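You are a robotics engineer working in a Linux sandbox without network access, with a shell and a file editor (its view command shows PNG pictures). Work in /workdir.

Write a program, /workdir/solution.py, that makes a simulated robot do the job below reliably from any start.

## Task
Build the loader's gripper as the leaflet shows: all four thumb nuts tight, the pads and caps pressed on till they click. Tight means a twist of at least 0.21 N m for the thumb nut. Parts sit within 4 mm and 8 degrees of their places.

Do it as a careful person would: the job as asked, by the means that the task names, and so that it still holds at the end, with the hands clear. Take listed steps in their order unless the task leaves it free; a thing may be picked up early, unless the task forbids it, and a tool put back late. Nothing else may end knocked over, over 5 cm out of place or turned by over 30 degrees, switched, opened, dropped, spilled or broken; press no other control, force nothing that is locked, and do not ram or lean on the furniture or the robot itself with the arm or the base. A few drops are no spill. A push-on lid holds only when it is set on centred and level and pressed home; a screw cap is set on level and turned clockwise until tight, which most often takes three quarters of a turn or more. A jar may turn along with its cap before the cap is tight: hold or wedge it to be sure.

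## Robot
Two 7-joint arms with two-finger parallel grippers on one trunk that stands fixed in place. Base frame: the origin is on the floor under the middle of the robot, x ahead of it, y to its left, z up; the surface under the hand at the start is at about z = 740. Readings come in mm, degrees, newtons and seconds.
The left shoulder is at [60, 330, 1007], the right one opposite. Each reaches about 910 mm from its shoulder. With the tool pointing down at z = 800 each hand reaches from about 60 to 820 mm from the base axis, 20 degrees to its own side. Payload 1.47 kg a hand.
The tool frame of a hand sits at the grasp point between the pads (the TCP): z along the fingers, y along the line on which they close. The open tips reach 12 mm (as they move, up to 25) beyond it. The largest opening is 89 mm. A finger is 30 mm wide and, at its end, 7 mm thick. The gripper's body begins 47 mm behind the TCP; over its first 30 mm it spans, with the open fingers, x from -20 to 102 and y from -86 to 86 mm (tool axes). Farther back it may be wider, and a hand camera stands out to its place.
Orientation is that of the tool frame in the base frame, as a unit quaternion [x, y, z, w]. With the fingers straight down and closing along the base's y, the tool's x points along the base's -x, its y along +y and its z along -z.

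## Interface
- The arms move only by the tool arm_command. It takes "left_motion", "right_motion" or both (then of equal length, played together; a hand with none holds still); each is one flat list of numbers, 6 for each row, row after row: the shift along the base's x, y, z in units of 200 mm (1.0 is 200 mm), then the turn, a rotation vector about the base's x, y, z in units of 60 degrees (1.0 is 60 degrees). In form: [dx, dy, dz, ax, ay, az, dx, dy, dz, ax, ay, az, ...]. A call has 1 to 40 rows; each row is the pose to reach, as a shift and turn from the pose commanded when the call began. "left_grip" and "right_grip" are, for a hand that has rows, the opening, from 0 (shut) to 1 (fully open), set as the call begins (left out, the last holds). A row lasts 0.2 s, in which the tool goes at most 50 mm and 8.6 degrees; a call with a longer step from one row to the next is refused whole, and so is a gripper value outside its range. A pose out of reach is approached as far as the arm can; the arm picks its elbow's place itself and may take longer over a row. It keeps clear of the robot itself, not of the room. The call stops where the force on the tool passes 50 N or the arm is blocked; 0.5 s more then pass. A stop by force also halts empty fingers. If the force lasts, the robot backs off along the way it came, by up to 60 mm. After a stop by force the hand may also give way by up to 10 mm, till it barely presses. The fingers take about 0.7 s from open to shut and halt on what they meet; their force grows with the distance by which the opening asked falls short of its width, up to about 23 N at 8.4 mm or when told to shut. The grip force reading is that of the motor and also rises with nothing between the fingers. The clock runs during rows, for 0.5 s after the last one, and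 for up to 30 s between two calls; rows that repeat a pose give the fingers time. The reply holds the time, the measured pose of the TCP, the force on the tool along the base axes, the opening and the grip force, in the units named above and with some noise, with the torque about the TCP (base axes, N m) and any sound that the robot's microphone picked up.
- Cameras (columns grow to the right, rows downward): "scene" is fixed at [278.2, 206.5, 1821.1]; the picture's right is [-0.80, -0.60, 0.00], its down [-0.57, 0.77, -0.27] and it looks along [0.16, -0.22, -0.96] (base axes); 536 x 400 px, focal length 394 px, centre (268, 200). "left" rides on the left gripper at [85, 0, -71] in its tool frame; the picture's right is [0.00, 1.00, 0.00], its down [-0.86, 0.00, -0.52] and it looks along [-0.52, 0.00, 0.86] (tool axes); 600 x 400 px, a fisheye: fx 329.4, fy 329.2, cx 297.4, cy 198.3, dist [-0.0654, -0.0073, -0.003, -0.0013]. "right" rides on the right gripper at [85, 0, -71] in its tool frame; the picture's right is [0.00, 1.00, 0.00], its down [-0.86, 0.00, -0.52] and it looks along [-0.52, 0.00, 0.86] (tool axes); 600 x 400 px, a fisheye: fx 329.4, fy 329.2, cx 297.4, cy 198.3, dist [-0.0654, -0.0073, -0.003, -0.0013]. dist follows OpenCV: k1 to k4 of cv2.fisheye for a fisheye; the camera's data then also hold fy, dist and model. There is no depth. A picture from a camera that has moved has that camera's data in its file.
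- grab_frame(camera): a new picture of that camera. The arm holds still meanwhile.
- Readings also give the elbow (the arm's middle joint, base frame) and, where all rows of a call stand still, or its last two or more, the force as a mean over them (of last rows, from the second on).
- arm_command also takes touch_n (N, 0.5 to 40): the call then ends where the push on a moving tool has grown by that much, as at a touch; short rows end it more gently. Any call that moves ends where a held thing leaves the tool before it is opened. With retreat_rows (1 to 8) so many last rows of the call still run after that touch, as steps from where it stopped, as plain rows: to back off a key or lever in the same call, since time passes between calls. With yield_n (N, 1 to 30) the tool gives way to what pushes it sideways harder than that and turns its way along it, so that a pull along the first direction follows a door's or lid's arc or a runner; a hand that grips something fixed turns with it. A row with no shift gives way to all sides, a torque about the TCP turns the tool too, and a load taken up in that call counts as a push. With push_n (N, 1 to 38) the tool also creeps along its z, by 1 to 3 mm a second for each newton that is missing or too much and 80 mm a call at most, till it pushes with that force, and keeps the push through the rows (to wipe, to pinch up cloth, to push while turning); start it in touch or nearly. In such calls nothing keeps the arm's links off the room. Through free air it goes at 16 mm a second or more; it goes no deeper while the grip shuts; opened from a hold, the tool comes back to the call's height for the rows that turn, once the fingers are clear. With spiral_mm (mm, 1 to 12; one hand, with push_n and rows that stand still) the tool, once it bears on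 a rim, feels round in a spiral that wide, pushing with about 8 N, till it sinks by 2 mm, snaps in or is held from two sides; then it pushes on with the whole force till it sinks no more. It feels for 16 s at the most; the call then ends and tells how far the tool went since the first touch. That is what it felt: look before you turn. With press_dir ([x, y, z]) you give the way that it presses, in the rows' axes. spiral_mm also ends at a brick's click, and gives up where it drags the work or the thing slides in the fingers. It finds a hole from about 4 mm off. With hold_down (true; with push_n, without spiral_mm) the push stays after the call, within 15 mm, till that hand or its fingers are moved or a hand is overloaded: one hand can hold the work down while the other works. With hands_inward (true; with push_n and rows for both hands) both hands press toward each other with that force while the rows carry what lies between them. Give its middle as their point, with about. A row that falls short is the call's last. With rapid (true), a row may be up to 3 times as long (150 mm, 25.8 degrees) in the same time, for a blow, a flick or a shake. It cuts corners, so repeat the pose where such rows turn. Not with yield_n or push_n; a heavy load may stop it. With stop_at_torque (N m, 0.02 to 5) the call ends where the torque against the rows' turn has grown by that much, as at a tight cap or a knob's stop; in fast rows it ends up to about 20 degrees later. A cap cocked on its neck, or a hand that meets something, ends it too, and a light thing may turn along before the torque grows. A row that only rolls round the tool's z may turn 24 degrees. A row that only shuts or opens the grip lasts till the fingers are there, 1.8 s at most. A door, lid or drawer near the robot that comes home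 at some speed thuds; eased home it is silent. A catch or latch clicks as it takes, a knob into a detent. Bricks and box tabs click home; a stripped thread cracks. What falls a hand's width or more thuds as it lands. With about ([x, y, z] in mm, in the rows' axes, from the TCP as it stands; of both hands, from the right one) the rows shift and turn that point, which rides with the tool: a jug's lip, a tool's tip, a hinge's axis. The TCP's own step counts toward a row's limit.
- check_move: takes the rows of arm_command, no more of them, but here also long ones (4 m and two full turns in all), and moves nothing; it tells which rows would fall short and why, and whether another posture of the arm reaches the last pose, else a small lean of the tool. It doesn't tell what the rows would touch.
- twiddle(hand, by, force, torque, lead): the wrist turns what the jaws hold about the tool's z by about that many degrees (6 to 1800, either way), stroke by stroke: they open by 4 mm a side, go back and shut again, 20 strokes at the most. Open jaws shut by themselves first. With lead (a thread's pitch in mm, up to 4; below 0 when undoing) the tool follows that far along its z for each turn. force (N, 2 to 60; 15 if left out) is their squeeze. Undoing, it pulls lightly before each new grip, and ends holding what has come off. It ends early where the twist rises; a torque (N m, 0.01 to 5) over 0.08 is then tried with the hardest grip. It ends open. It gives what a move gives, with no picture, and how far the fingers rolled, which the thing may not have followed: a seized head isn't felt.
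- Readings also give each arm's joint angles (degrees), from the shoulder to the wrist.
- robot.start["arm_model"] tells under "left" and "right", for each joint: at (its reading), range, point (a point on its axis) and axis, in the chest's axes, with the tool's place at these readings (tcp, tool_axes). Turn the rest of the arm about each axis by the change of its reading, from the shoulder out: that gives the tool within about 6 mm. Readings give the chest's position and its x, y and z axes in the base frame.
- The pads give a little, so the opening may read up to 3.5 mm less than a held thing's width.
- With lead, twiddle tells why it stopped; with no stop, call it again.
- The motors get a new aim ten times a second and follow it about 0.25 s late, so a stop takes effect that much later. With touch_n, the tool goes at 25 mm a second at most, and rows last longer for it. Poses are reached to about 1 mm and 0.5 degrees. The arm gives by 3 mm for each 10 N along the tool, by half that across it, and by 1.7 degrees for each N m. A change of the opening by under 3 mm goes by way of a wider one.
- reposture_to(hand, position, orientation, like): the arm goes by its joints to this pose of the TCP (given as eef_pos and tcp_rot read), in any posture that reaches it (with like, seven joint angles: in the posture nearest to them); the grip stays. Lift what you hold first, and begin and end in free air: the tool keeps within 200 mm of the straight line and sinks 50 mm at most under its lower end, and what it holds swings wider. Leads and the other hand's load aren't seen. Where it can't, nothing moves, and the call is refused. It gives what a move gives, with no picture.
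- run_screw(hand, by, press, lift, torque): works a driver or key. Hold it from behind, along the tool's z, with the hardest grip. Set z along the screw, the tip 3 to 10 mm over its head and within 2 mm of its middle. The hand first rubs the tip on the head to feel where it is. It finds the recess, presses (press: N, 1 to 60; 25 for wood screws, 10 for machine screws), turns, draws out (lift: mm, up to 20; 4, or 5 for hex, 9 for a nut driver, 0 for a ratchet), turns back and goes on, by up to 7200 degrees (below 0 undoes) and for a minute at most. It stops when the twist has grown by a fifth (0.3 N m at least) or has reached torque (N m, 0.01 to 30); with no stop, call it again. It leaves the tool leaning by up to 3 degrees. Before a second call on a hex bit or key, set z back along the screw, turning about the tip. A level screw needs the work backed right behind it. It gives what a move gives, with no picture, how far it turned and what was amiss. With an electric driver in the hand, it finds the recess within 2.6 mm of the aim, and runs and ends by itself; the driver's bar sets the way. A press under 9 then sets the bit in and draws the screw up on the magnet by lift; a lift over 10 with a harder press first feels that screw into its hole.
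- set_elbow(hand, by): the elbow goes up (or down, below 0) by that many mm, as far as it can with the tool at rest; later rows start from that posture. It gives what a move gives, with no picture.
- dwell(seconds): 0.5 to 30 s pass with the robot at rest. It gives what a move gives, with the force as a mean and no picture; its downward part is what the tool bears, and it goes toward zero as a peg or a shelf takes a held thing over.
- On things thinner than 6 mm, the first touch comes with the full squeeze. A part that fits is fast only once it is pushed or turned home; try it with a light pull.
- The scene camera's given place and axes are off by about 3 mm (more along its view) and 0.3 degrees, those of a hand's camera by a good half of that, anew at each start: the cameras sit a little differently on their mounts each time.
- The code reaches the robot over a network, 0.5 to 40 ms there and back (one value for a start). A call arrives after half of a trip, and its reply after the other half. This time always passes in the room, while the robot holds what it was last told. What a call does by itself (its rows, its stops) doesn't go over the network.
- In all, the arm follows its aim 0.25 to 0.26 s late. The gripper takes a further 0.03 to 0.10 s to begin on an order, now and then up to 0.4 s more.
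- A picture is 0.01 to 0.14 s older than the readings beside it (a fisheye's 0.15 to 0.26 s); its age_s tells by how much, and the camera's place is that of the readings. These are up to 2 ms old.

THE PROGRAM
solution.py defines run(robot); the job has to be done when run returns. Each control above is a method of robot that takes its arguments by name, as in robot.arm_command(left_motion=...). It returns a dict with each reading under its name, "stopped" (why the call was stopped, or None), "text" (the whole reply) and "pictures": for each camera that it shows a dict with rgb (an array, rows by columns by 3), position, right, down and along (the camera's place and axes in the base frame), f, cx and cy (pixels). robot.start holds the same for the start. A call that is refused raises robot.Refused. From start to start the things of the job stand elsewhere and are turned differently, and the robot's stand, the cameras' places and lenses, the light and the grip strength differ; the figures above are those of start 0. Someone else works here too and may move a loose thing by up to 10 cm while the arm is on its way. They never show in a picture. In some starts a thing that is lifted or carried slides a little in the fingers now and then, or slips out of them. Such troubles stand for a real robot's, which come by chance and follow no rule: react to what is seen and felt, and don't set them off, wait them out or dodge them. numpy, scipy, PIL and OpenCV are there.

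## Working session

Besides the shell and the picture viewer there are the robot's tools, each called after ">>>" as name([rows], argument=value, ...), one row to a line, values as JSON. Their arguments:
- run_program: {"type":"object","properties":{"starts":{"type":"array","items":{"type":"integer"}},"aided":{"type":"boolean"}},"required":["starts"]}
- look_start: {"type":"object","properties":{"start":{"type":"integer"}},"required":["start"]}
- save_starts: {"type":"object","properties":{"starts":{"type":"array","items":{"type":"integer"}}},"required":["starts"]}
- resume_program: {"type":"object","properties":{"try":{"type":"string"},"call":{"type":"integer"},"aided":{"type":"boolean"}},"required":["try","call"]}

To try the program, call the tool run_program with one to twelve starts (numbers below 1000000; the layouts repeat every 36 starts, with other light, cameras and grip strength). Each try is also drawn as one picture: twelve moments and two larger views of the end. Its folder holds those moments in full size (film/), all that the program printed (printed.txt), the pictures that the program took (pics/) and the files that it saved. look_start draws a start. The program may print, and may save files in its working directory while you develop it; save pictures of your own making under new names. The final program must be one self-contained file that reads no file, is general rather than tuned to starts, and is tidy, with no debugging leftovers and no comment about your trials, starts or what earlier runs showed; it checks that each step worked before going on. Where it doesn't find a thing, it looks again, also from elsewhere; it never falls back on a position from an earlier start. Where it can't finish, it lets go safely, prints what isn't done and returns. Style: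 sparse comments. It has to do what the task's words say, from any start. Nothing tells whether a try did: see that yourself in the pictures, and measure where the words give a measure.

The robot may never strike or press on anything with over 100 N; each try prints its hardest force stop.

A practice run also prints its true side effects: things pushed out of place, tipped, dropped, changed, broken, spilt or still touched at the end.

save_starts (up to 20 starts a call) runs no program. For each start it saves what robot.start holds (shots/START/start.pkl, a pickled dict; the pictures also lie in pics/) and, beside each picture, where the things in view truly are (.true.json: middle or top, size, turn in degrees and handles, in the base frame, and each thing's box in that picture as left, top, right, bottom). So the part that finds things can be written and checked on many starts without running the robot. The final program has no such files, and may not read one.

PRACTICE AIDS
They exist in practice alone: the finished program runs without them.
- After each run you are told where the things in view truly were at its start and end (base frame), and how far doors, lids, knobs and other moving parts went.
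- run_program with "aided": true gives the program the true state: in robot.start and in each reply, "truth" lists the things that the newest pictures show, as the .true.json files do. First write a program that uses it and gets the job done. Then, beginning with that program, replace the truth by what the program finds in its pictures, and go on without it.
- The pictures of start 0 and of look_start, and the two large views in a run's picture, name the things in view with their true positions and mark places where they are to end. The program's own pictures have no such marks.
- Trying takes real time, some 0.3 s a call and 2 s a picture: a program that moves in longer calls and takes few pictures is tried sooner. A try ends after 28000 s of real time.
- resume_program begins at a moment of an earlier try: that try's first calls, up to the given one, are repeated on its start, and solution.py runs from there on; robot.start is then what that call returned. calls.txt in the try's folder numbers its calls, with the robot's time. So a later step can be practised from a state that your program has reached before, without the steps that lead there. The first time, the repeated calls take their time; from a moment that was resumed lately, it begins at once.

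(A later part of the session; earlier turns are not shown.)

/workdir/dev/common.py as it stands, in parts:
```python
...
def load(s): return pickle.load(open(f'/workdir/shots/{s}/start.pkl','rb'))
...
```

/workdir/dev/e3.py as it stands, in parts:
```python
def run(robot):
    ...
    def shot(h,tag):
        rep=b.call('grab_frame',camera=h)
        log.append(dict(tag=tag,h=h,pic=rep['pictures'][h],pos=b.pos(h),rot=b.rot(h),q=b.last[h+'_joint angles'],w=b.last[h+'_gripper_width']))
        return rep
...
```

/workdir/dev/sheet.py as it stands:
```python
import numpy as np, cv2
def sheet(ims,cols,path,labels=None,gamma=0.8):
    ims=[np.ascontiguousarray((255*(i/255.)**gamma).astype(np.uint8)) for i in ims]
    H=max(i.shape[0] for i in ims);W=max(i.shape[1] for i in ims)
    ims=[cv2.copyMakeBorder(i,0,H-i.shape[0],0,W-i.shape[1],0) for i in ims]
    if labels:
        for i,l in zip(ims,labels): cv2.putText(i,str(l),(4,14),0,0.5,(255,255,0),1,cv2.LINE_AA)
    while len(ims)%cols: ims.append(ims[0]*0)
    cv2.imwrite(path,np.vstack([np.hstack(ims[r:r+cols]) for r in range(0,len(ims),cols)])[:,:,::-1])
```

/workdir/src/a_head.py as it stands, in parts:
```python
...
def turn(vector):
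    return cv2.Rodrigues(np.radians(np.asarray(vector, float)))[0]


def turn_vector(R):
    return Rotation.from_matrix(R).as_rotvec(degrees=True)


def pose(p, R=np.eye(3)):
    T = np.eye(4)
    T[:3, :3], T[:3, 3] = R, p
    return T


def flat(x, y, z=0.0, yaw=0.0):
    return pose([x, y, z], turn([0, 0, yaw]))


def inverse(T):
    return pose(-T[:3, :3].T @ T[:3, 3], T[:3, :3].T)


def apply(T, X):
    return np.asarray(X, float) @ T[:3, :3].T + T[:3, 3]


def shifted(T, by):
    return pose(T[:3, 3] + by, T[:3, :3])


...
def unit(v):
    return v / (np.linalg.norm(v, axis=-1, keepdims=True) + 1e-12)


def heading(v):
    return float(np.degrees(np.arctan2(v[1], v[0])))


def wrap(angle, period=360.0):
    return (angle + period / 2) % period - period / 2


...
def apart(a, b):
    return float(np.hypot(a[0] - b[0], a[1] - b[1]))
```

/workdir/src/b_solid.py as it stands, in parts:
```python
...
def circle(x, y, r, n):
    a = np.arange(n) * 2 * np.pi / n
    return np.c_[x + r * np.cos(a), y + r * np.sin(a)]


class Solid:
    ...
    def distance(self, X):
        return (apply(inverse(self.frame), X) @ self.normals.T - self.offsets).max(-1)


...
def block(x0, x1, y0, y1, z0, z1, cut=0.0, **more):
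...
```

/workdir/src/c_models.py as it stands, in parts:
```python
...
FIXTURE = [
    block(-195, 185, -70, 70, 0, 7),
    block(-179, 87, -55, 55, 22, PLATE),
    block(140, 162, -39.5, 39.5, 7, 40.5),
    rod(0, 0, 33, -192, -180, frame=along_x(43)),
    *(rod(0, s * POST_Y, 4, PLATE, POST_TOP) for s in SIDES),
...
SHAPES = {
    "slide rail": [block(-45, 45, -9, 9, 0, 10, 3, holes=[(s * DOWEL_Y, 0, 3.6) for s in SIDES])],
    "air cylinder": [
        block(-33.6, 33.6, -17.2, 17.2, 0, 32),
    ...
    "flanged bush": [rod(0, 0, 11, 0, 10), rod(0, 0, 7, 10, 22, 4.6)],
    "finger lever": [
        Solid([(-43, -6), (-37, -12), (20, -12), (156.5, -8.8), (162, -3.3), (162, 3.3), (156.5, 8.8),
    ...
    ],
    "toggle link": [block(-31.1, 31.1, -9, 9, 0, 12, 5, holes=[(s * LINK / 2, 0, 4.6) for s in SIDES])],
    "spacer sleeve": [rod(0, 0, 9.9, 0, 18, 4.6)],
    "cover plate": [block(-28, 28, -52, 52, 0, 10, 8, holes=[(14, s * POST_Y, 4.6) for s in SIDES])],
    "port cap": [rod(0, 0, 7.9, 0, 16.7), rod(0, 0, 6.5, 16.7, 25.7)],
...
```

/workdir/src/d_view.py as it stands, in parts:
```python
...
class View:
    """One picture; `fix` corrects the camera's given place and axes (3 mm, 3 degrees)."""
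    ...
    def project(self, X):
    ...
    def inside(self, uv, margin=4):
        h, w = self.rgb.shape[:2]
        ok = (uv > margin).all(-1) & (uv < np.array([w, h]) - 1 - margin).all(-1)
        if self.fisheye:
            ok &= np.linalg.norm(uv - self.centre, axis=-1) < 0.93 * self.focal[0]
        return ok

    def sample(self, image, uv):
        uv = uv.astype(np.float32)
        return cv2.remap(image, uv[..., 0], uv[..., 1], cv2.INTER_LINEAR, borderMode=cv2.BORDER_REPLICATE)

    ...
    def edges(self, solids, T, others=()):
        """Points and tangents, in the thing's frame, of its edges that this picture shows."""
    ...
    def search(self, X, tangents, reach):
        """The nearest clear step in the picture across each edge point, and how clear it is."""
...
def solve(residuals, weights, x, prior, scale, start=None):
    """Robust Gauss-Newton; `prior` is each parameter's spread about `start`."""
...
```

View /workdir/v/a.png

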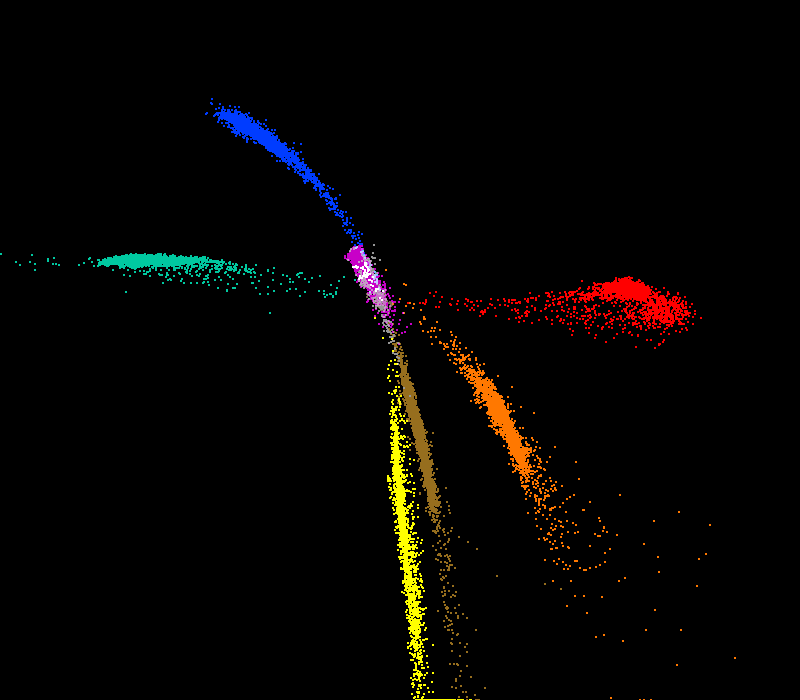

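```bash
cd /workdir; cat >> src/d_view.py <<'E'


def moved(T, x, pivot):
    """T shifted by x[:3] and turned by x[3:] about a point, all in the base frame."""
    R = turn(x[3:6])
    return pose(pivot + R @ (T[:3, 3] - pivot) + x[:3], R @ T[:3, :3])


def middle(solids):
    corners = np.vstack([s.corners for s in solids])
    return (corners.min(0) + corners.max(0)) / 2


def fit(views, solids, T, spread, others=(), reaches=(5, 3, 2, 1.5), axes=np.eye(3), pivot=None):
    """The pose that lays the thing's edges on the pictures, and the share of them that is found.

    `spread` tells how far it may lie from T: three shifts along `axes` and three turns about them.
    """
    pivot = apply(T, middle(solids)) if pivot is None else pivot
    spread = np.array(spread, float)
    free = spread > 0
    basis = np.kron(np.eye(2), axes)[:, free]
    x, support = np.zeros(free.sum()), 0.0
    for reach in reaches:
        now, seen = moved(T, basis @ x, pivot), []
        for view in views:
            P, t = view.edges(solids, now, others)
            if len(P) > 3:
                seen.append((view, P, *view.search(apply(now, P), t @ now[:3, :3].T, reach)))
        if not seen:
            return T, 0.0

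        def residuals(y):
            M = moved(T, basis @ y, pivot)
            return np.concatenate([((v.project(apply(M, P)) - q) * n).sum(1) for v, P, q, n, _ in seen])

        weights = np.concatenate([s[-1] for s in seen])
        x, r, _ = solve(residuals, weights, x, spread[free], reach / 3)
        support = float(np.sum(np.sqrt(weights) * (np.abs(r) < 0.9)) / max(len(r), 20))
    return moved(T, basis @ x, pivot), support


ON_TABLE = (20, 20, 0, 0, 0, 20)
E
cat > src/e_find.py <<'E'


# ---------------------------------------------------------------- finding things by colour and outline

def log_colours(view):
    c = np.log(cv2.GaussianBlur(view.rgb.astype(np.float32), (0, 0), 0.8) + 3)
    return np.dstack([c[..., 0] - c[..., 1], c[..., 2] - c[..., 1], c.mean(2)])


def table_colour(view):
    grid = np.mgrid[380:760:10, -450:450:10].reshape(2, -1).T
    uv = view.project(np.c_[grid, np.full(len(grid), TABLE)])
    c = view.sample(log_colours(view), uv[view.inside(uv)][None])[0]
    first = np.median(c[c[:, 1] <= np.percentile(c[:, 1], 40)], axis=0)
    return np.median(c[np.abs(c[:, :2] - first[:2]).max(1) < 0.05], axis=0)


def colour_masks(c):
    """Which pixels have each kind's colour; `c` is log red, blue and brightness against the table's."""
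    red, blue, light = c[..., 0], c[..., 1], c[..., 2]
    hue, strength = np.degrees(np.arctan2(blue, red)), np.hypot(red, blue)
    grey = (0.9 * blue - 0.43 * red > 0.065) & (strength < 0.33) & (red < 0.1)
    yellow = (hue > -105) & (hue < -62) & (strength > 0.17)
    return {
        "table": (0.9 * blue - 0.43 * red <= 0.065) & (strength < 0.12),
        "fixture": grey,
        "leaflet": (grey | (strength > 0.3)) & (light > -0.9),
        "slide rail": grey & (light > -0.6),
        "air cylinder": grey | (light < -1.2),
        "finger lever": grey & (light > -1.1),
        "thumb nut": (grey & (light < -0.33)) | ((light < -1.1) & (strength < 0.33)),
        "flanged bush": yellow,
        "spacer sleeve": yellow,
        "toggle link": (hue > -62) & (hue < -22) & (strength > 0.22),
        "jaw pad": (np.abs(hue) < 22) & (strength > 0.3),
        "cover plate": (np.abs(hue) > 152) & (strength > 0.33),
        "port cap": (hue > 105) & (hue < 150) & (strength > 0.36),
    }


def grown(mask, by):
    size = 2 * int(round(by)) + 1
    return cv2.dilate(mask.astype(np.uint8), cv2.getStructuringElement(cv2.MORPH_ELLIPSE, (size, size))) > 0


class Plan:
    """A picture laid onto the table's plane, where each thing shows as its shadow from the camera."""

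    def __init__(self, view, table, low, high, step):
        self.view, self.low, self.step = view, np.array(low, float), step
        x, y = np.meshgrid(np.arange(low[0], high[0], step), np.arange(low[1], high[1], step))
        uv = view.project(np.dstack([x, y, np.full(x.shape, TABLE)]))
        self.shape = x.shape
        self.seen = view.inside(uv) & ~grown(self.shadow(view.covers), 3 / step)
        colours = view.sample(log_colours(view), uv) - table
        bare = self.seen & (np.abs(colours[..., :2]).max(2) < 0.05)
        if bare.mean() > 0.05:
            colours -= np.median(colours[bare], axis=0)
        self.colours = colours
        self.masks = {k: m & self.seen for k, m in colour_masks(colours).items()}
        bare = cv2.erode(self.masks["table"].astype(np.uint8), np.ones((5, 5), np.uint8))
        count, labels, stats, _ = cv2.connectedComponentsWithStats(bare)
        wide = [i for i in range(1, count) if stats[i, 4] * step ** 2 > 1500]
        self.top = np.zeros(self.shape, np.uint8)
        if wide:
            cv2.fillConvexPoly(self.top, cv2.convexHull(cv2.findNonZero(np.isin(labels, wide).astype(np.uint8))), 1)
        self.top = self.top > 0

    def cast(self, X):
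        eye = self.view.eye
        scale = (eye[2] - TABLE) / np.maximum(eye[2] - X[..., 2:], 8.0)
        return (eye[:2] + (X[..., :2] - eye[:2]) * scale - self.low) / self.step

    def shadow(self, things, corner=(0, 0), shape=None):
        mask = np.zeros(shape or self.shape, np.uint8)
        for solids, T in things:
            for solid in solids:
                outline = (self.cast(apply(T, solid.corners)) - corner) * 8
                cv2.fillConvexPoly(mask, cv2.convexHull(outline.astype(np.int32)), 1, shift=3)
        return mask > 0

    def under(self, cell, T, solids):
        """T shifted so that the shadow of the thing's middle falls on this cell."""
        eye, mid = self.view.eye, apply(T, middle(solids))
        xy = eye[:2] + (self.low + cell * self.step - eye[:2]) * (eye[2] - mid[2]) / (eye[2] - TABLE)
        return shifted(T, np.r_[xy - mid[:2], 0])

    def slide(self, solids, T, inner, outer, play):
        """The best shift of the thing's shadow within `play` cells: its score and the pose."""
        cells = self.cast(apply(T, np.vstack([s.corners for s in solids])))
        rim = int(np.ceil(7 / self.step))
        a, b = np.floor(cells.min(0)).astype(int) - rim, np.ceil(cells.max(0)).astype(int) + rim + 1
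        body = self.shadow([(solids, T)], a, tuple(b - a)[::-1])
        ring = grown(body, rim) & ~grown(body, 1)
        size, centre = tuple(int(v) for v in b - a + 2 * play), tuple((a + b - 1) / 2)
        score = sum(cv2.matchTemplate(cv2.getRectSubPix(field, size, centre), np.float32(m / m.sum()), cv2.TM_CCORR)
                    for field, m in ((inner, body), (outer, ring)))
        _, best, _, at = cv2.minMaxLoc(score)
        return best - 1, self.under(self.cast(apply(T, middle(solids))) + at - play, T, solids)

    def find(self, kind, solids, rests, yaws, known=(), anywhere=False):
        """Poses at which the picture shows such a thing, best first, each with a score up to 1."""
        taken = grown(self.shadow(known), 1)
        own = self.masks[kind] & ~taken
        unknown = taken | ~self.seen | (~self.top & ~own)
        around = ~own if anywhere else self.masks["table"]
        inner = np.float32(np.pad((own + 0.35 * (taken | ~self.seen))[1:-1, 1:-1], 1))
        outer = np.float32(np.maximum(around, 0.75 * unknown))
        left = cv2.morphologyEx(np.uint8(own & (self.top | anywhere)), cv2.MORPH_OPEN, np.ones((2, 2), np.uint8))
        size = max(np.prod(np.sort(np.ptp(s.corners, axis=0))[:2]) for s in solids) / self.step ** 2
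        size = max(size, 0.5 * max(cv2.contourArea(np.float32(s.outline)) for s in solids) / self.step ** 2)
        found = []
        count, labels, stats, centres = cv2.connectedComponentsWithStats(left)
        for i in range(1, count):
            if not 0.4 * size < stats[i, 4] < 60 * size:
                continue
            blob = labels == i
            if kind in ("flanged bush", "spacer sleeve"):
                red, blue = self.colours[blob].mean(0)[:2]
                if (red > -0.195 * blue) != (kind == "flanged bush"):
                    continue
            for _ in range(3):
                cells = cv2.findNonZero(np.uint8(blob))[:, 0]
                centre, play = (cells.min(0) + cells.max(0)) / 2, np.ptp(cells, axis=0) // 2 + 2
                tries = [(R, yaw) for R, steps in zip(rests, yaws) for yaw in steps]
                _, T = max((self.slide(solids, self.under(centre, flat(0, 0, TABLE, yaw) @ R, solids), inner, outer, play)
                            for R, yaw in tries), key=lambda hit: hit[0])
                score, T = self.slide(solids, T, inner, outer, np.array([4, 4]))
                if score < 0.35:
                    break
                found.append((score, T))
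                blob &= ~grown(self.shadow([(solids, T)]), 3 / self.step)
                if blob.sum() < 0.6 * size:
                    break
        return sorted(found, key=lambda hit: -hit[0])
E
cat >> src/c_models.py <<'E'


def tip_reach(opening):
    return float(np.sqrt(55.0 ** 2 - ((opening - 18) / 2) ** 2)) - 29.7


def hand_solids(opening):
    tip, half = tip_reach(opening), opening / 2
    solids = [block(-20, 20, -half - 42, half + 42, -77, -47), block(-42, 42, -52, 52, -200, -77)]
    for depth0, depth1, wide, thick in ((0, 19, 15, 7.5), (19, 37, 15, 12), (37, 50, 17, 22), (50, 75, 19, 36)):
        for y0, y1 in ((half, half + thick), (-half - thick, -half)):
            solids.append(block(-wide, wide, y0, y1, tip - depth1, tip - depth0))
    return solids


CAMERA_BODY = block(20, 104, -24, 24, -130, -48)
CAMERA = pose([85.2, 0, -71.2], np.array([[0, -0.8553, -0.5181], [1, 0, 0], [0, -0.5181, 0.8553]]))
E
cd dev; cat > t.py <<'E'
from common import *
YAWS={'slide rail':np.arange(0,180,8),'air cylinder':np.arange(0,360,10),'finger lever':np.arange(0,360,5),'toggle link':np.arange(0,180,10),'cover plate':np.arange(0,360,8)}
ims=[]
for s in range(20):
    d=load(s); out=[]
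    t0=time.time()
    for cam in ('left','right','scene'):
        p=d['pictures'][cam]; v=View(p,np.zeros(6))
        if cam!='scene': v.covers=[(hand_solids(89),v.given@inverse(CAMERA))]
        P=Plan(v,table_colour(v),(150,-750),(1150,750),2.5)
        f=P.find('fixture',FIXTURE,[np.eye(4)],[np.arange(-130,-50,3)])
        if f:
            T,sup=fit([v],FIXTURE,f[0][1],ON_TABLE,reaches=(6,4,3,2,1.5)); out.append((round(f[0][0],2),round(sup,2),np.round(T[:2,3]).tolist(),round(heading(T[:3,0]),1)))
            if sup>.4: F=T
        else: out.append(None)
    def reach(X,h): return int(apart(apply(F,X),(60,330*h)))
    print(s,out,'studs L',reach([-135,40,0],1),'R',reach([-135,-40,0],-1),reach([-135,40,0],-1),'post',reach([0,36,0],1),reach([0,36,0],-1),'pad',reach([150,23,0],-1),round(time.time()-t0,1))
E
python3 t.py
```

```text
0 [(0.94, 0.78, [573.0, -24.0], -89.8), (0.94, 0.76, [575.0, -26.0], -90.0), (0.66, 0.62, [576.0, -20.0], -90.1)] studs L 596 R 651 711 post 653 632 pad 561 4.2
1 [(0.89, 0.56, [570.0, -26.0], -89.8), (0.89, 0.72, [574.0, -27.0], -90.0), (0.77, 0.79, [572.0, -19.0], -89.7)] studs L 591 R 649 709 post 649 630 pad 559 4.7
2 [(0.85, 0.66, [628.0, -26.0], -90.0), (0.84, 0.85, [623.0, -27.0], -90.0), (0.96, 0.9, [620.0, -27.0], -89.8)] studs L 638 R 679 742 post 694 668 pad 602 3.9
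3 [(0.96, 0.65, [525.0, 27.0], -89.9), (0.96, 0.71, [525.0, 23.0], -90.1), (0.54, 0.43, [528.0, 34.0], -89.1)] studs L 530 R 656 711 post 584 622 pad 538 4.9
4 [(0.94, 0.68, [521.0, -75.0], -90.1), (0.96, 0.66, [523.0, -77.0], -90.0), (0.53, 0.44, [536.0, -71.0], -90.2)] studs L 580 R 588 649 post 650 573 pad 510 4.5
5 [(0.92, 0.79, [623.0, -75.0], -90.0), (0.79, 0.74, [624.0, -76.0], -89.5), (0.97, 0.9, [623.0, -70.0], -89.8)] studs L 658 R 655 720 post 720 653 pad 596 4.4
6 [(0.92, 0.71, [626.0, 24.0], -90.0), (0.8, 0.84, [625.0, 25.0], -89.8), (0.96, 0.9, [631.0, 21.0], -89.5)] studs L 634 R 719 780 post 680 701 pad 628 4.4
7 [(0.91, 0.73, [576.0, -25.0], -89.8), (0.89, 0.77, [573.0, -23.0], -90.1), (0.87, 0.88, [574.0, -22.0], -89.8)] studs L 594 R 648 709 post 652 630 pad 560 5.4
8 [(0.98, 0.71, [472.0, 73.0], -89.9), (0.97, 0.73, [473.0, 74.0], -90.0), (0.86, 0.85, [472.0, 81.0], -89.5)] studs L 465 R 659 708 post 512 608 pad 508 4.2
9 [(0.86, 0.73, [626.0, 23.0], -89.8), (0.86, 0.76, [628.0, 23.0], -90.3), (0.95, 0.93, [629.0, 26.0], -89.7)] studs L 631 R 720 781 post 677 701 pad 627 3.6
10 [(0.9, 0.75, [574.0, -26.0], -90.3), (0.89, 0.61, [573.0, -27.0], -90.4), (0.74, 0.74, [580.0, -26.0], -89.7)] studs L 601 R 649 711 post 660 634 pad 565 4.0
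11 [(0.9, 0.75, [572.0, -27.0], -90.1), (0.92, 0.76, [573.0, -28.0], -89.8), (0.84, 0.91, [578.0, -25.0], -90.0)] studs L 599 R 649 710 post 657 632 pad 562 4.7
12 [(0.89, 0.69, [523.0, -75.0], -90.1), (0.91, 0.7, [524.0, -76.0], -89.8), (0.75, 0.76, [523.0, -76.0], -89.8)] studs L 570 R 574 636 post 643 560 pad 498 5.2
13 [(0.93, 0.73, [525.0, -77.0], -90.1), (0.89, 0.83, [525.0, -76.0], -90.0), (0.82, 0.78, [521.0, -77.0], -89.5)] studs L 569 R 571 633 post 642 558 pad 496 5.6
14 [(0.8, 0.72, [678.0, -28.0], -90.0), (0.76, 0.81, [676.0, -27.0], -90.1), (0.97, 0.92, [678.0, -22.0], -89.5)] studs L 691 R 726 792 post 742 723 pad 661 4.6
15 [(0.94, 0.75, [573.0, -27.0], -90.0), (0.91, 0.57, [573.0, -30.0], -89.8), (0.67, 0.73, [580.0, -25.0], -89.8)] studs L 601 R 650 711 post 659 634 pad 565 5.6
16 [(0.92, 0.72, [526.0, 25.0], -90.1), (0.86, 0.64, [526.0, 23.0], -89.9), (0.9, 0.88, [519.0, 27.0], -89.9)] studs L 525 R 646 700 post 579 610 pad 524 5.1
17 [(0.96, 0.74, [528.0, -75.0], -89.8), (0.94, 0.75, [523.0, -76.0], -89.8), (0.96, 0.83, [524.0, -73.0], -89.8)] studs L 570 R 577 638 post 642 562 pad 499 5.3
18 [(0.84, 0.81, [673.0, -26.0], -89.8), (0.83, 0.83, [675.0, -26.0], -90.6), (0.76, 0.57, [673.0, -24.0], -89.7)] studs L 688 R 722 787 post 739 718 pad 656 5.4
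19 [(0.88, 0.79, [625.0, 23.0], -90.0), (0.85, 0.77, [628.0, 23.0], -89.8), (0.95, 0.89, [634.0, 22.0], -89.6)] studs L 636 R 721 783 post 682 704 pad 630 5.0
```

```bash
cd /workdir
cat > src/f_hand.py <<'E'


# ---------------------------------------------------------------- arms

class Trouble(Exception):
    """A step didn't work out; it may be tried afresh."""


class Dropped(Trouble):
    pass


class Hand:
    def __init__(self, robot, readings, name):
        self.robot, self.readings, self.name = robot, readings, name
        self.side = 1 if name == "left" else -1
        model, chest = robot.start["arm_model"][name], np.array(robot.start["chest position"])
        self.at, self.limits = np.array(model["at"]), np.array(model["range"])
        self.points, self.axes = np.array(model["point"]) + chest, unit(np.array(model["axis"]))
        self.rest = pose(np.array(model["tcp"]) + chest, self.tool()[:3, :3])
        self.shoulder = self.points[0]
        self.span = np.linalg.norm(np.diff(self.points[[1, 3, 5]], axis=0), axis=1).sum()
        wrist = apply(inverse(self.rest), self.points[5])
        self.wrist_back, self.wrist_aside = -wrist[2], np.hypot(*wrist[:2])
        self.fix = np.zeros(6)
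        self.load = self.hold = None

    def read(self, what):
        return self.readings[f"{self.name}_{what}"]

    def tool(self):
        return pose(self.read("eef_pos"), Rotation.from_quat(self.read("tcp_rot")).as_matrix())

    def opening(self):
        return float(self.read("gripper_width"))

    def forward(self, q):
        R, t, points, axes = np.eye(3), np.zeros(3), [], []
        for point, axis, angle in zip(self.points, self.axes, q - self.at):
            points.append(R @ point + t)
            axes.append(R @ axis)
            Q = turn(axis * angle)
            t, R = t + R @ (point - Q @ point), R @ Q
        return pose(t, R) @ self.rest, np.array(points), np.array(axes)

    def outward(self, p):
        return unit((p[:3] - self.shoulder) * [1, 1, 0])

    def slack(self, T):
        """How much longer the arm is than this pose needs."""
        z = T[:3, 2]
        neck = T[:3, 3] - self.wrist_back * z
        out = self.outward(neck)
        return self.span - np.linalg.norm(neck - self.wrist_aside * unit(out - (out @ z) * z) - self.shoulder)

    def joints(self, T):
        """The posture with the elbow straight up that gives this pose, or None."""
        if self.slack(T) < -3:
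            return None
        swing = -self.side * heading(T[:3, 3] - self.shoulder)
        q = np.array([swing, 15, 0, 100, 0, 55, wrap(swing + self.side * heading(-T[:3, 0]) - 180)])
        free = [0, 1, 3, 4, 5, 6]
        for _ in range(40):
            M, points, axes = self.forward(q)
            error = np.r_[T[:3, 3] - M[:3, 3], 300 * cv2.Rodrigues(T[:3, :3] @ M[:3, :3].T)[0].ravel()]
            if np.linalg.norm(error) < 0.1:
                q[6] = wrap(q[6])
                return q if ((q > self.limits[:, 0] + 3) & (q < self.limits[:, 1] - 3)).all() else None
            J = np.hstack([np.cross(axes, M[:3, 3] - points), 300 * axes]).T[:, free]
            q[free] += np.clip(np.degrees(np.linalg.solve(J.T @ J + 25 * np.eye(6), J.T @ error)), -20, 20)
        return None

    def leaned(self, T, slack=4.0, pivot=None):
        """T, with the tool leaning outward no more than the arm's reach demands."""
        pivot = T[:3, 3] if pivot is None else pivot
        axis = np.cross(self.outward(T[:3, 3]), UP)
        for angle in np.arange(0, 50, 0.5):
            M = moved(T, np.r_[0, 0, 0, axis * angle], pivot)
            if self.slack(M) >= slack:
                break
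        return M

    def call(self, control, **arguments):
        t0 = time.time()  #DEV
        try:
            reply = getattr(self.robot, control)(**arguments)
        except self.robot.Refused as refusal:
            raise Trouble(f"{control} was refused: {refusal}") from None
        self.readings.update(reply)
        log_call(self, control, arguments, reply)  #DEV
        if self.load and self.opening() < 4:
            raise Dropped(f"the {self.load.kind} slipped out")
        return reply

    def rows(self, rows, opening=None, **options):
        if opening is not None:
            options[f"{self.name}_grip"] = float(np.clip(opening / 89, 0, 1))
        options[f"{self.name}_motion"] = (np.array(rows) / [200, 200, 200, 60, 60, 60]).ravel().tolist()
        return self.call("arm_command", **options)

    def by(self, shift, spin=(0, 0, 0), step=30.0, **options):
        """A straight move from the commanded pose; it ends early at a stop."""
        whole = np.r_[shift, spin].astype(float)
        n = int(np.ceil(max(np.linalg.norm(shift) / step, np.linalg.norm(spin) / 8, 1)))
        for done in range(0, n, 40):
            reply = self.rows(np.outer(np.arange(1, min(n - done, 40) + 1) / n, whole), **options)
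            if reply["stopped"]:
                break
        return reply

    def miss(self, T):
        now = self.tool()
        return T[:3, 3] - now[:3, 3], turn_vector(T[:3, :3] @ now[:3, :3].T)

    def line(self, T, **options):
        return self.by(*self.miss(T), **options)

    def settle(self, T, within=0.3):
        for _ in range(4):
            shift, spin = self.miss(T)
            if np.linalg.norm(shift) < within and np.linalg.norm(spin) < within:
                break
            self.by(shift, spin)

    def grip(self, opening):
        return self.rows(np.zeros((1, 6)), opening)

    def swing(self, T, q):
        reply = self.call("reposture_to", hand=self.name, position=T[:3, 3].tolist(),
                          orientation=Rotation.from_matrix(T[:3, :3]).as_quat().tolist(), like=q.tolist())
        if reply["stopped"]:
            raise Trouble(f"the {self.name} arm was stopped on its way")

    def view_of(self, picture):
        view = View(picture, self.fix)
        view.hand, view.tool = self, view.given @ inverse(CAMERA)
        view.covers = [(hand_solids(self.opening()), view.tool)]
        return view

    def look(self):
        time.sleep(0.5)
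        view = self.view_of(self.robot.grab_frame(camera=self.name)["pictures"][self.name])
        log_view(view)  #DEV
        return view


def skin(solids, spacing=5.0):
    """Points along all edges and over the end faces of these solids."""
    points = []
    for solid in solids:
        n = len(solid.outline)
        for ring in (solid.corners[:n], solid.corners[n:]):
            lines = list(zip(ring, np.roll(ring, 1, axis=0)))
            if n == 4:
                lines += [(ring[0] + f * (ring[3] - ring[0]), ring[1] + f * (ring[2] - ring[1])) for f in (0.25, 0.5, 0.75)]
            points += [np.linspace(a, b, int(np.linalg.norm(b - a) / spacing) + 2) for a, b in lines]
        points += [np.linspace(a, b, int(np.linalg.norm(b - a) / spacing / 2) + 2)
                   for a, b in zip(solid.corners[:n], solid.corners[n:])]
    return np.vstack(points)


def hand_skin(opening):
    return skin(hand_solids(opening) + [CAMERA_BODY])


def gap(X, things, enough=25.0):
    """The least distance from these points to these things, as far as it is under `enough`."""
    low, high, least = X.min(0) - enough, X.max(0) + enough, enough
    for solids, T in things:
        corners = apply(T, np.vstack([s.corners for s in solids]))
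        a, b = corners.min(0), corners.max(0)
        if (a < high).all() and (b > low).all():
            near = apply(inverse(T), X[((X > a - enough) & (X < b + enough)).all(1)])
            if len(near):
                least = min(least, *(s.distance(near).min() for s in solids))
    return least
E
cat > dev/devlog.py <<'E'


import pickle, os
LOG = open('log.txt', 'w')
VIEWS = []
NCALL = [0]
def note(*a):
    print(*[np.round(x, 2).tolist() if isinstance(x, np.ndarray) else (round(x, 2) if isinstance(x, float) else x) for x in a], file=LOG, flush=True)
def log_call(hand, control, arguments, reply):
    NCALL[0] += 1
    h = hand.name
    a = {k: (np.round(np.array(v[-6:]) * [200, 200, 200, 60, 60, 60], 1).tolist(), len(v) // 6) if k.endswith('motion') else (round(v, 2) if isinstance(v, float) else v) for k, v in arguments.items() if k not in ('like', 'orientation', 'position', 'hand')}
    extra = {k: v for k, v in reply.items() if not (k.startswith(('left_', 'right_', 'chest')) or k in ('t', 'text', 'pictures', 'stopped', 'truth') or 'joints allow' in k)}
    note(f'  #{NCALL[0]} t={reply.get("t")}', h[0], control[:4], a, '->', reply.get(h + '_eef_pos'), 'F', reply.get(h + '_contact_force'), 'M', reply.get(h + '_torque'), 'w', reply.get(h + '_gripper_width'), 'j3/7', [reply[h + '_joint angles'][i] for i in (2, 6)] if h + '_joint angles' in reply else '', (reply.get('stopped') or '').split(';')[0], extra or '')
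def log_view(view):
    NCALL[0] += 1
    view.n = NCALL[0]
    note(f'  #{NCALL[0]} look', view.hand.name if hasattr(view, 'hand') else 'scene')
def show(view, things, tag):
    s = 2
    im = cv2.resize((255 * (view.rgb / 255.) ** .8).astype(np.uint8), None, fx=s, fy=s, interpolation=cv2.INTER_CUBIC)
    for k, (solids, T) in enumerate(things):
        P, t = view.edges(solids, T, [x for j, x in enumerate(things) if j != k])
        for p in (view.project(apply(T, P)) + .5) * s - .5: cv2.circle(im, (int(p[0] * 16), int(p[1] * 16)), 9, (0, 255, 0) if k == 0 else (255, 0, 255), -1, cv2.LINE_AA, 4)
    cv2.imwrite(f'dbg_{getattr(view, "n", 0):03d}_{tag.replace(" ", "_")}.jpg', im[:, :, ::-1])
E
cat > dev/build.sh <<'E'
#!/bin/bash
# build.sh final | dev [extra.py]
cd /workdir
if [ "$1" = final ]; then cat src/*.py | grep -v '#DEV' > solution.py; else cat src/*.py dev/devlog.py $2 > solution.py; fi
python3 -c "import ast;ast.parse(open('solution.py').read())" && wc -l solution.py
E
chmod +x dev/build.sh; cd dev; cat > t.py <<'E'
from common import *
A=[]
for s in range(20):
    d=load(s)
    for h in ('left','right'):
        T=pose(d[h+'_eef_pos'],Rotation.from_quat(d[h+'_tcp_rot']).as_matrix()); M=inverse(T)@View(d['pictures'][h],np.zeros(6)).given
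        A.append(np.r_[M[:3,3],turn_vector(CAMERA[:3,:3].T@M[:3,:3])])
A=np.array(A); print(A[::2].mean(0).round(2),A[1::2].mean(0).round(2),A.std(0).round(2))
# leaflet
ims=[]
for s in (0,2,5,8,14,18):
    d=load(s); v=View(d['pictures']['scene'],np.zeros(6))
    x,y=np.meshgrid(np.arange(-100,1200,3.),np.arange(-1000,1000,3.))
    im=v.sample(v.rgb,v.project(np.dstack([x,y,x*0+740]))).transpose(1,0,2)[::-1,::-1].copy()
    for X in range(0,1200,200):
        for Y in range(-800,1000,200): cv2.circle(im,(int((1000-Y)/3),int((1200-X)/3)),2,(255,0,0) if X and Y else (0,255,0),-1)
    ims.append(im)
sheet(ims,2,'../v/a.png',(0,2,5,8,14,18))
E
python3 t.py
```

```text
[ 8.506e+01 -3.000e-02 -7.138e+01  8.000e-02 -1.000e-02  1.000e-02] [ 8.498e+01  4.000e-02 -7.094e+01  6.000e-02 -2.000e-02  1.000e-02] [0.31 0.36 0.27 0.05 0.04 0.07]
```

View /workdir/v/a.png

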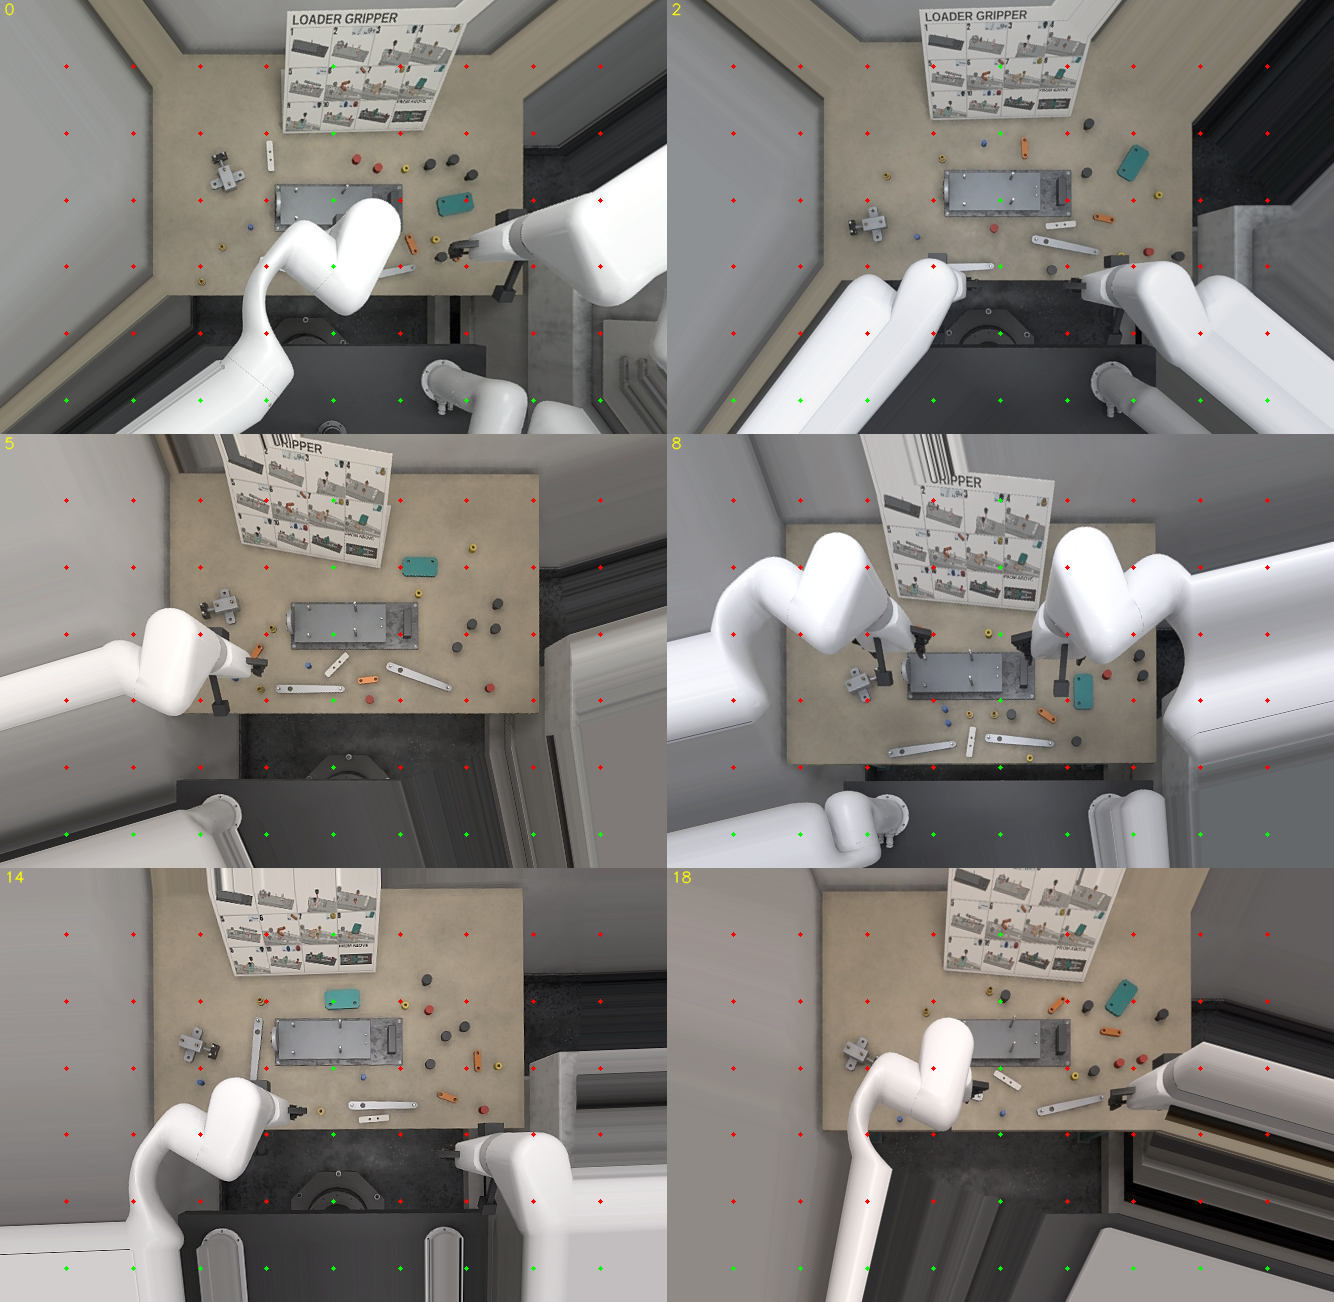

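```bash
cd /workdir && ls -la . src dev runs && cat dev/build.sh && wc -l src/*.py
```

```text
.:
total 48
drwxr-xr-x  9 agent agent 4096 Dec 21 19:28 .
drwxr-xr-x 22 root  root  4096 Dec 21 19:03 ..
drwxr-xr-x  2 agent agent 4096 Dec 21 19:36 dev
drwxr-xr-x  2 agent agent 4096 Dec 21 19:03 pics
drwxr-xr-x  8 agent agent 4096 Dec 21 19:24 runs
drwxr-xr-x 22 agent agent 4096 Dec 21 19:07 shots
-rw-r--r--  1 agent agent 4497 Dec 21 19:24 solution.py
drwxr-xr-x  2 agent agent 4096 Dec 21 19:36 src
drwxr-xr-x  3 agent agent 4096 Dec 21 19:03 start0
drwxr-xr-x  2 agent agent 4096 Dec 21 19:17 v

dev:
total 68
drwxr-xr-x 2 agent agent 4096 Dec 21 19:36 .
drwxr-xr-x 9 agent agent 4096 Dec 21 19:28 ..
-rw-r--r-- 1 agent agent 1333 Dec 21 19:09 base0.py
-rwxr-xr-x 1 agent agent  265 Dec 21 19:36 build.sh
-rw-r--r-- 1 agent agent 1984 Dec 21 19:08 cam.py
-rw-r--r-- 1 agent agent 1321 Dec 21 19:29 common.py
-rw-r--r-- 1 agent agent 1811 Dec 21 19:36 devlog.py
-rw-r--r-- 1 agent agent  814 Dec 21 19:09 e1.py
-rw-r--r-- 1 agent agent 2019 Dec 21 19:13 e2.py
-rw-r--r-- 1 agent agent 1784 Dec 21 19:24 e3.py
-rw-r--r-- 1 agent agent 3513 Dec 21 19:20 fitdims.py
-rw-r--r-- 1 agent agent  293 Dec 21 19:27 fix0.pkl
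-rw-r--r-- 1 agent agent 1380 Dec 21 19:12 kin.py
-rw-r--r-- 1 agent agent  442 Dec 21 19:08 list.py
-rw-r--r-- 1 agent agent  559 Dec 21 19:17 sheet.py
-rw-r--r-- 1 agent agent  873 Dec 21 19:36 t.py
-rw-r--r-- 1 agent agent  791 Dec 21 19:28 t2.py

runs:
total 32
drwxr-xr-x 8 agent agent 4096 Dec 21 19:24 .
drwxr-xr-x 9 agent agent 4096 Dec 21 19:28 ..
drwxr-xr-x 3 agent agent 4096 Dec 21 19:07 002_start1
drwxr-xr-x 4 agent agent 4096 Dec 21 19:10 003_start0
drwxr-xr-x 4 agent agent 4096 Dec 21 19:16 004_start0
drwxr-xr-x 4 agent agent 4096 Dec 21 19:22 005_start0
drwxr-xr-x 4 agent agent 4096 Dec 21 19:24 006_start0
drwxr-xr-x 4 agent agent 4096 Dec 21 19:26 007_start0

src:
total 44
drwxr-xr-x 2 agent agent 4096 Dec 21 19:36 .
drwxr-xr-x 9 agent agent 4096 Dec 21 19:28 ..
-rw-r--r-- 1 agent agent 1239 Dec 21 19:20 a_head.py
-rw-r--r-- 1 agent agent 3676 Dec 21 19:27 b_solid.py
-rw-r--r-- 1 agent agent 2646 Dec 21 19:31 c_models.py
-rw-r--r-- 1 agent agent 6878 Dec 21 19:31 d_view.py
-rw-r--r-- 1 agent agent 7228 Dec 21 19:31 e_find.py
-rw-r--r-- 1 agent agent 7442 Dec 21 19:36 f_hand.py
#!/bin/bash
# build.sh final | dev [extra.py]
cd /workdir
if [ "$1" = final ]; then cat src/*.py | grep -v '#DEV' > solution.py; else cat src/*.py dev/devlog.py $2 > solution.py; fi
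python3 -c "import ast;ast.parse(open('solution.py').read())" && wc -l solution.py
   65 src/a_head.py
   85 src/b_solid.py
   62 src/c_models.py
  155 src/d_view.py
  135 src/e_find.py
  176 src/f_hand.py
  678 total
```

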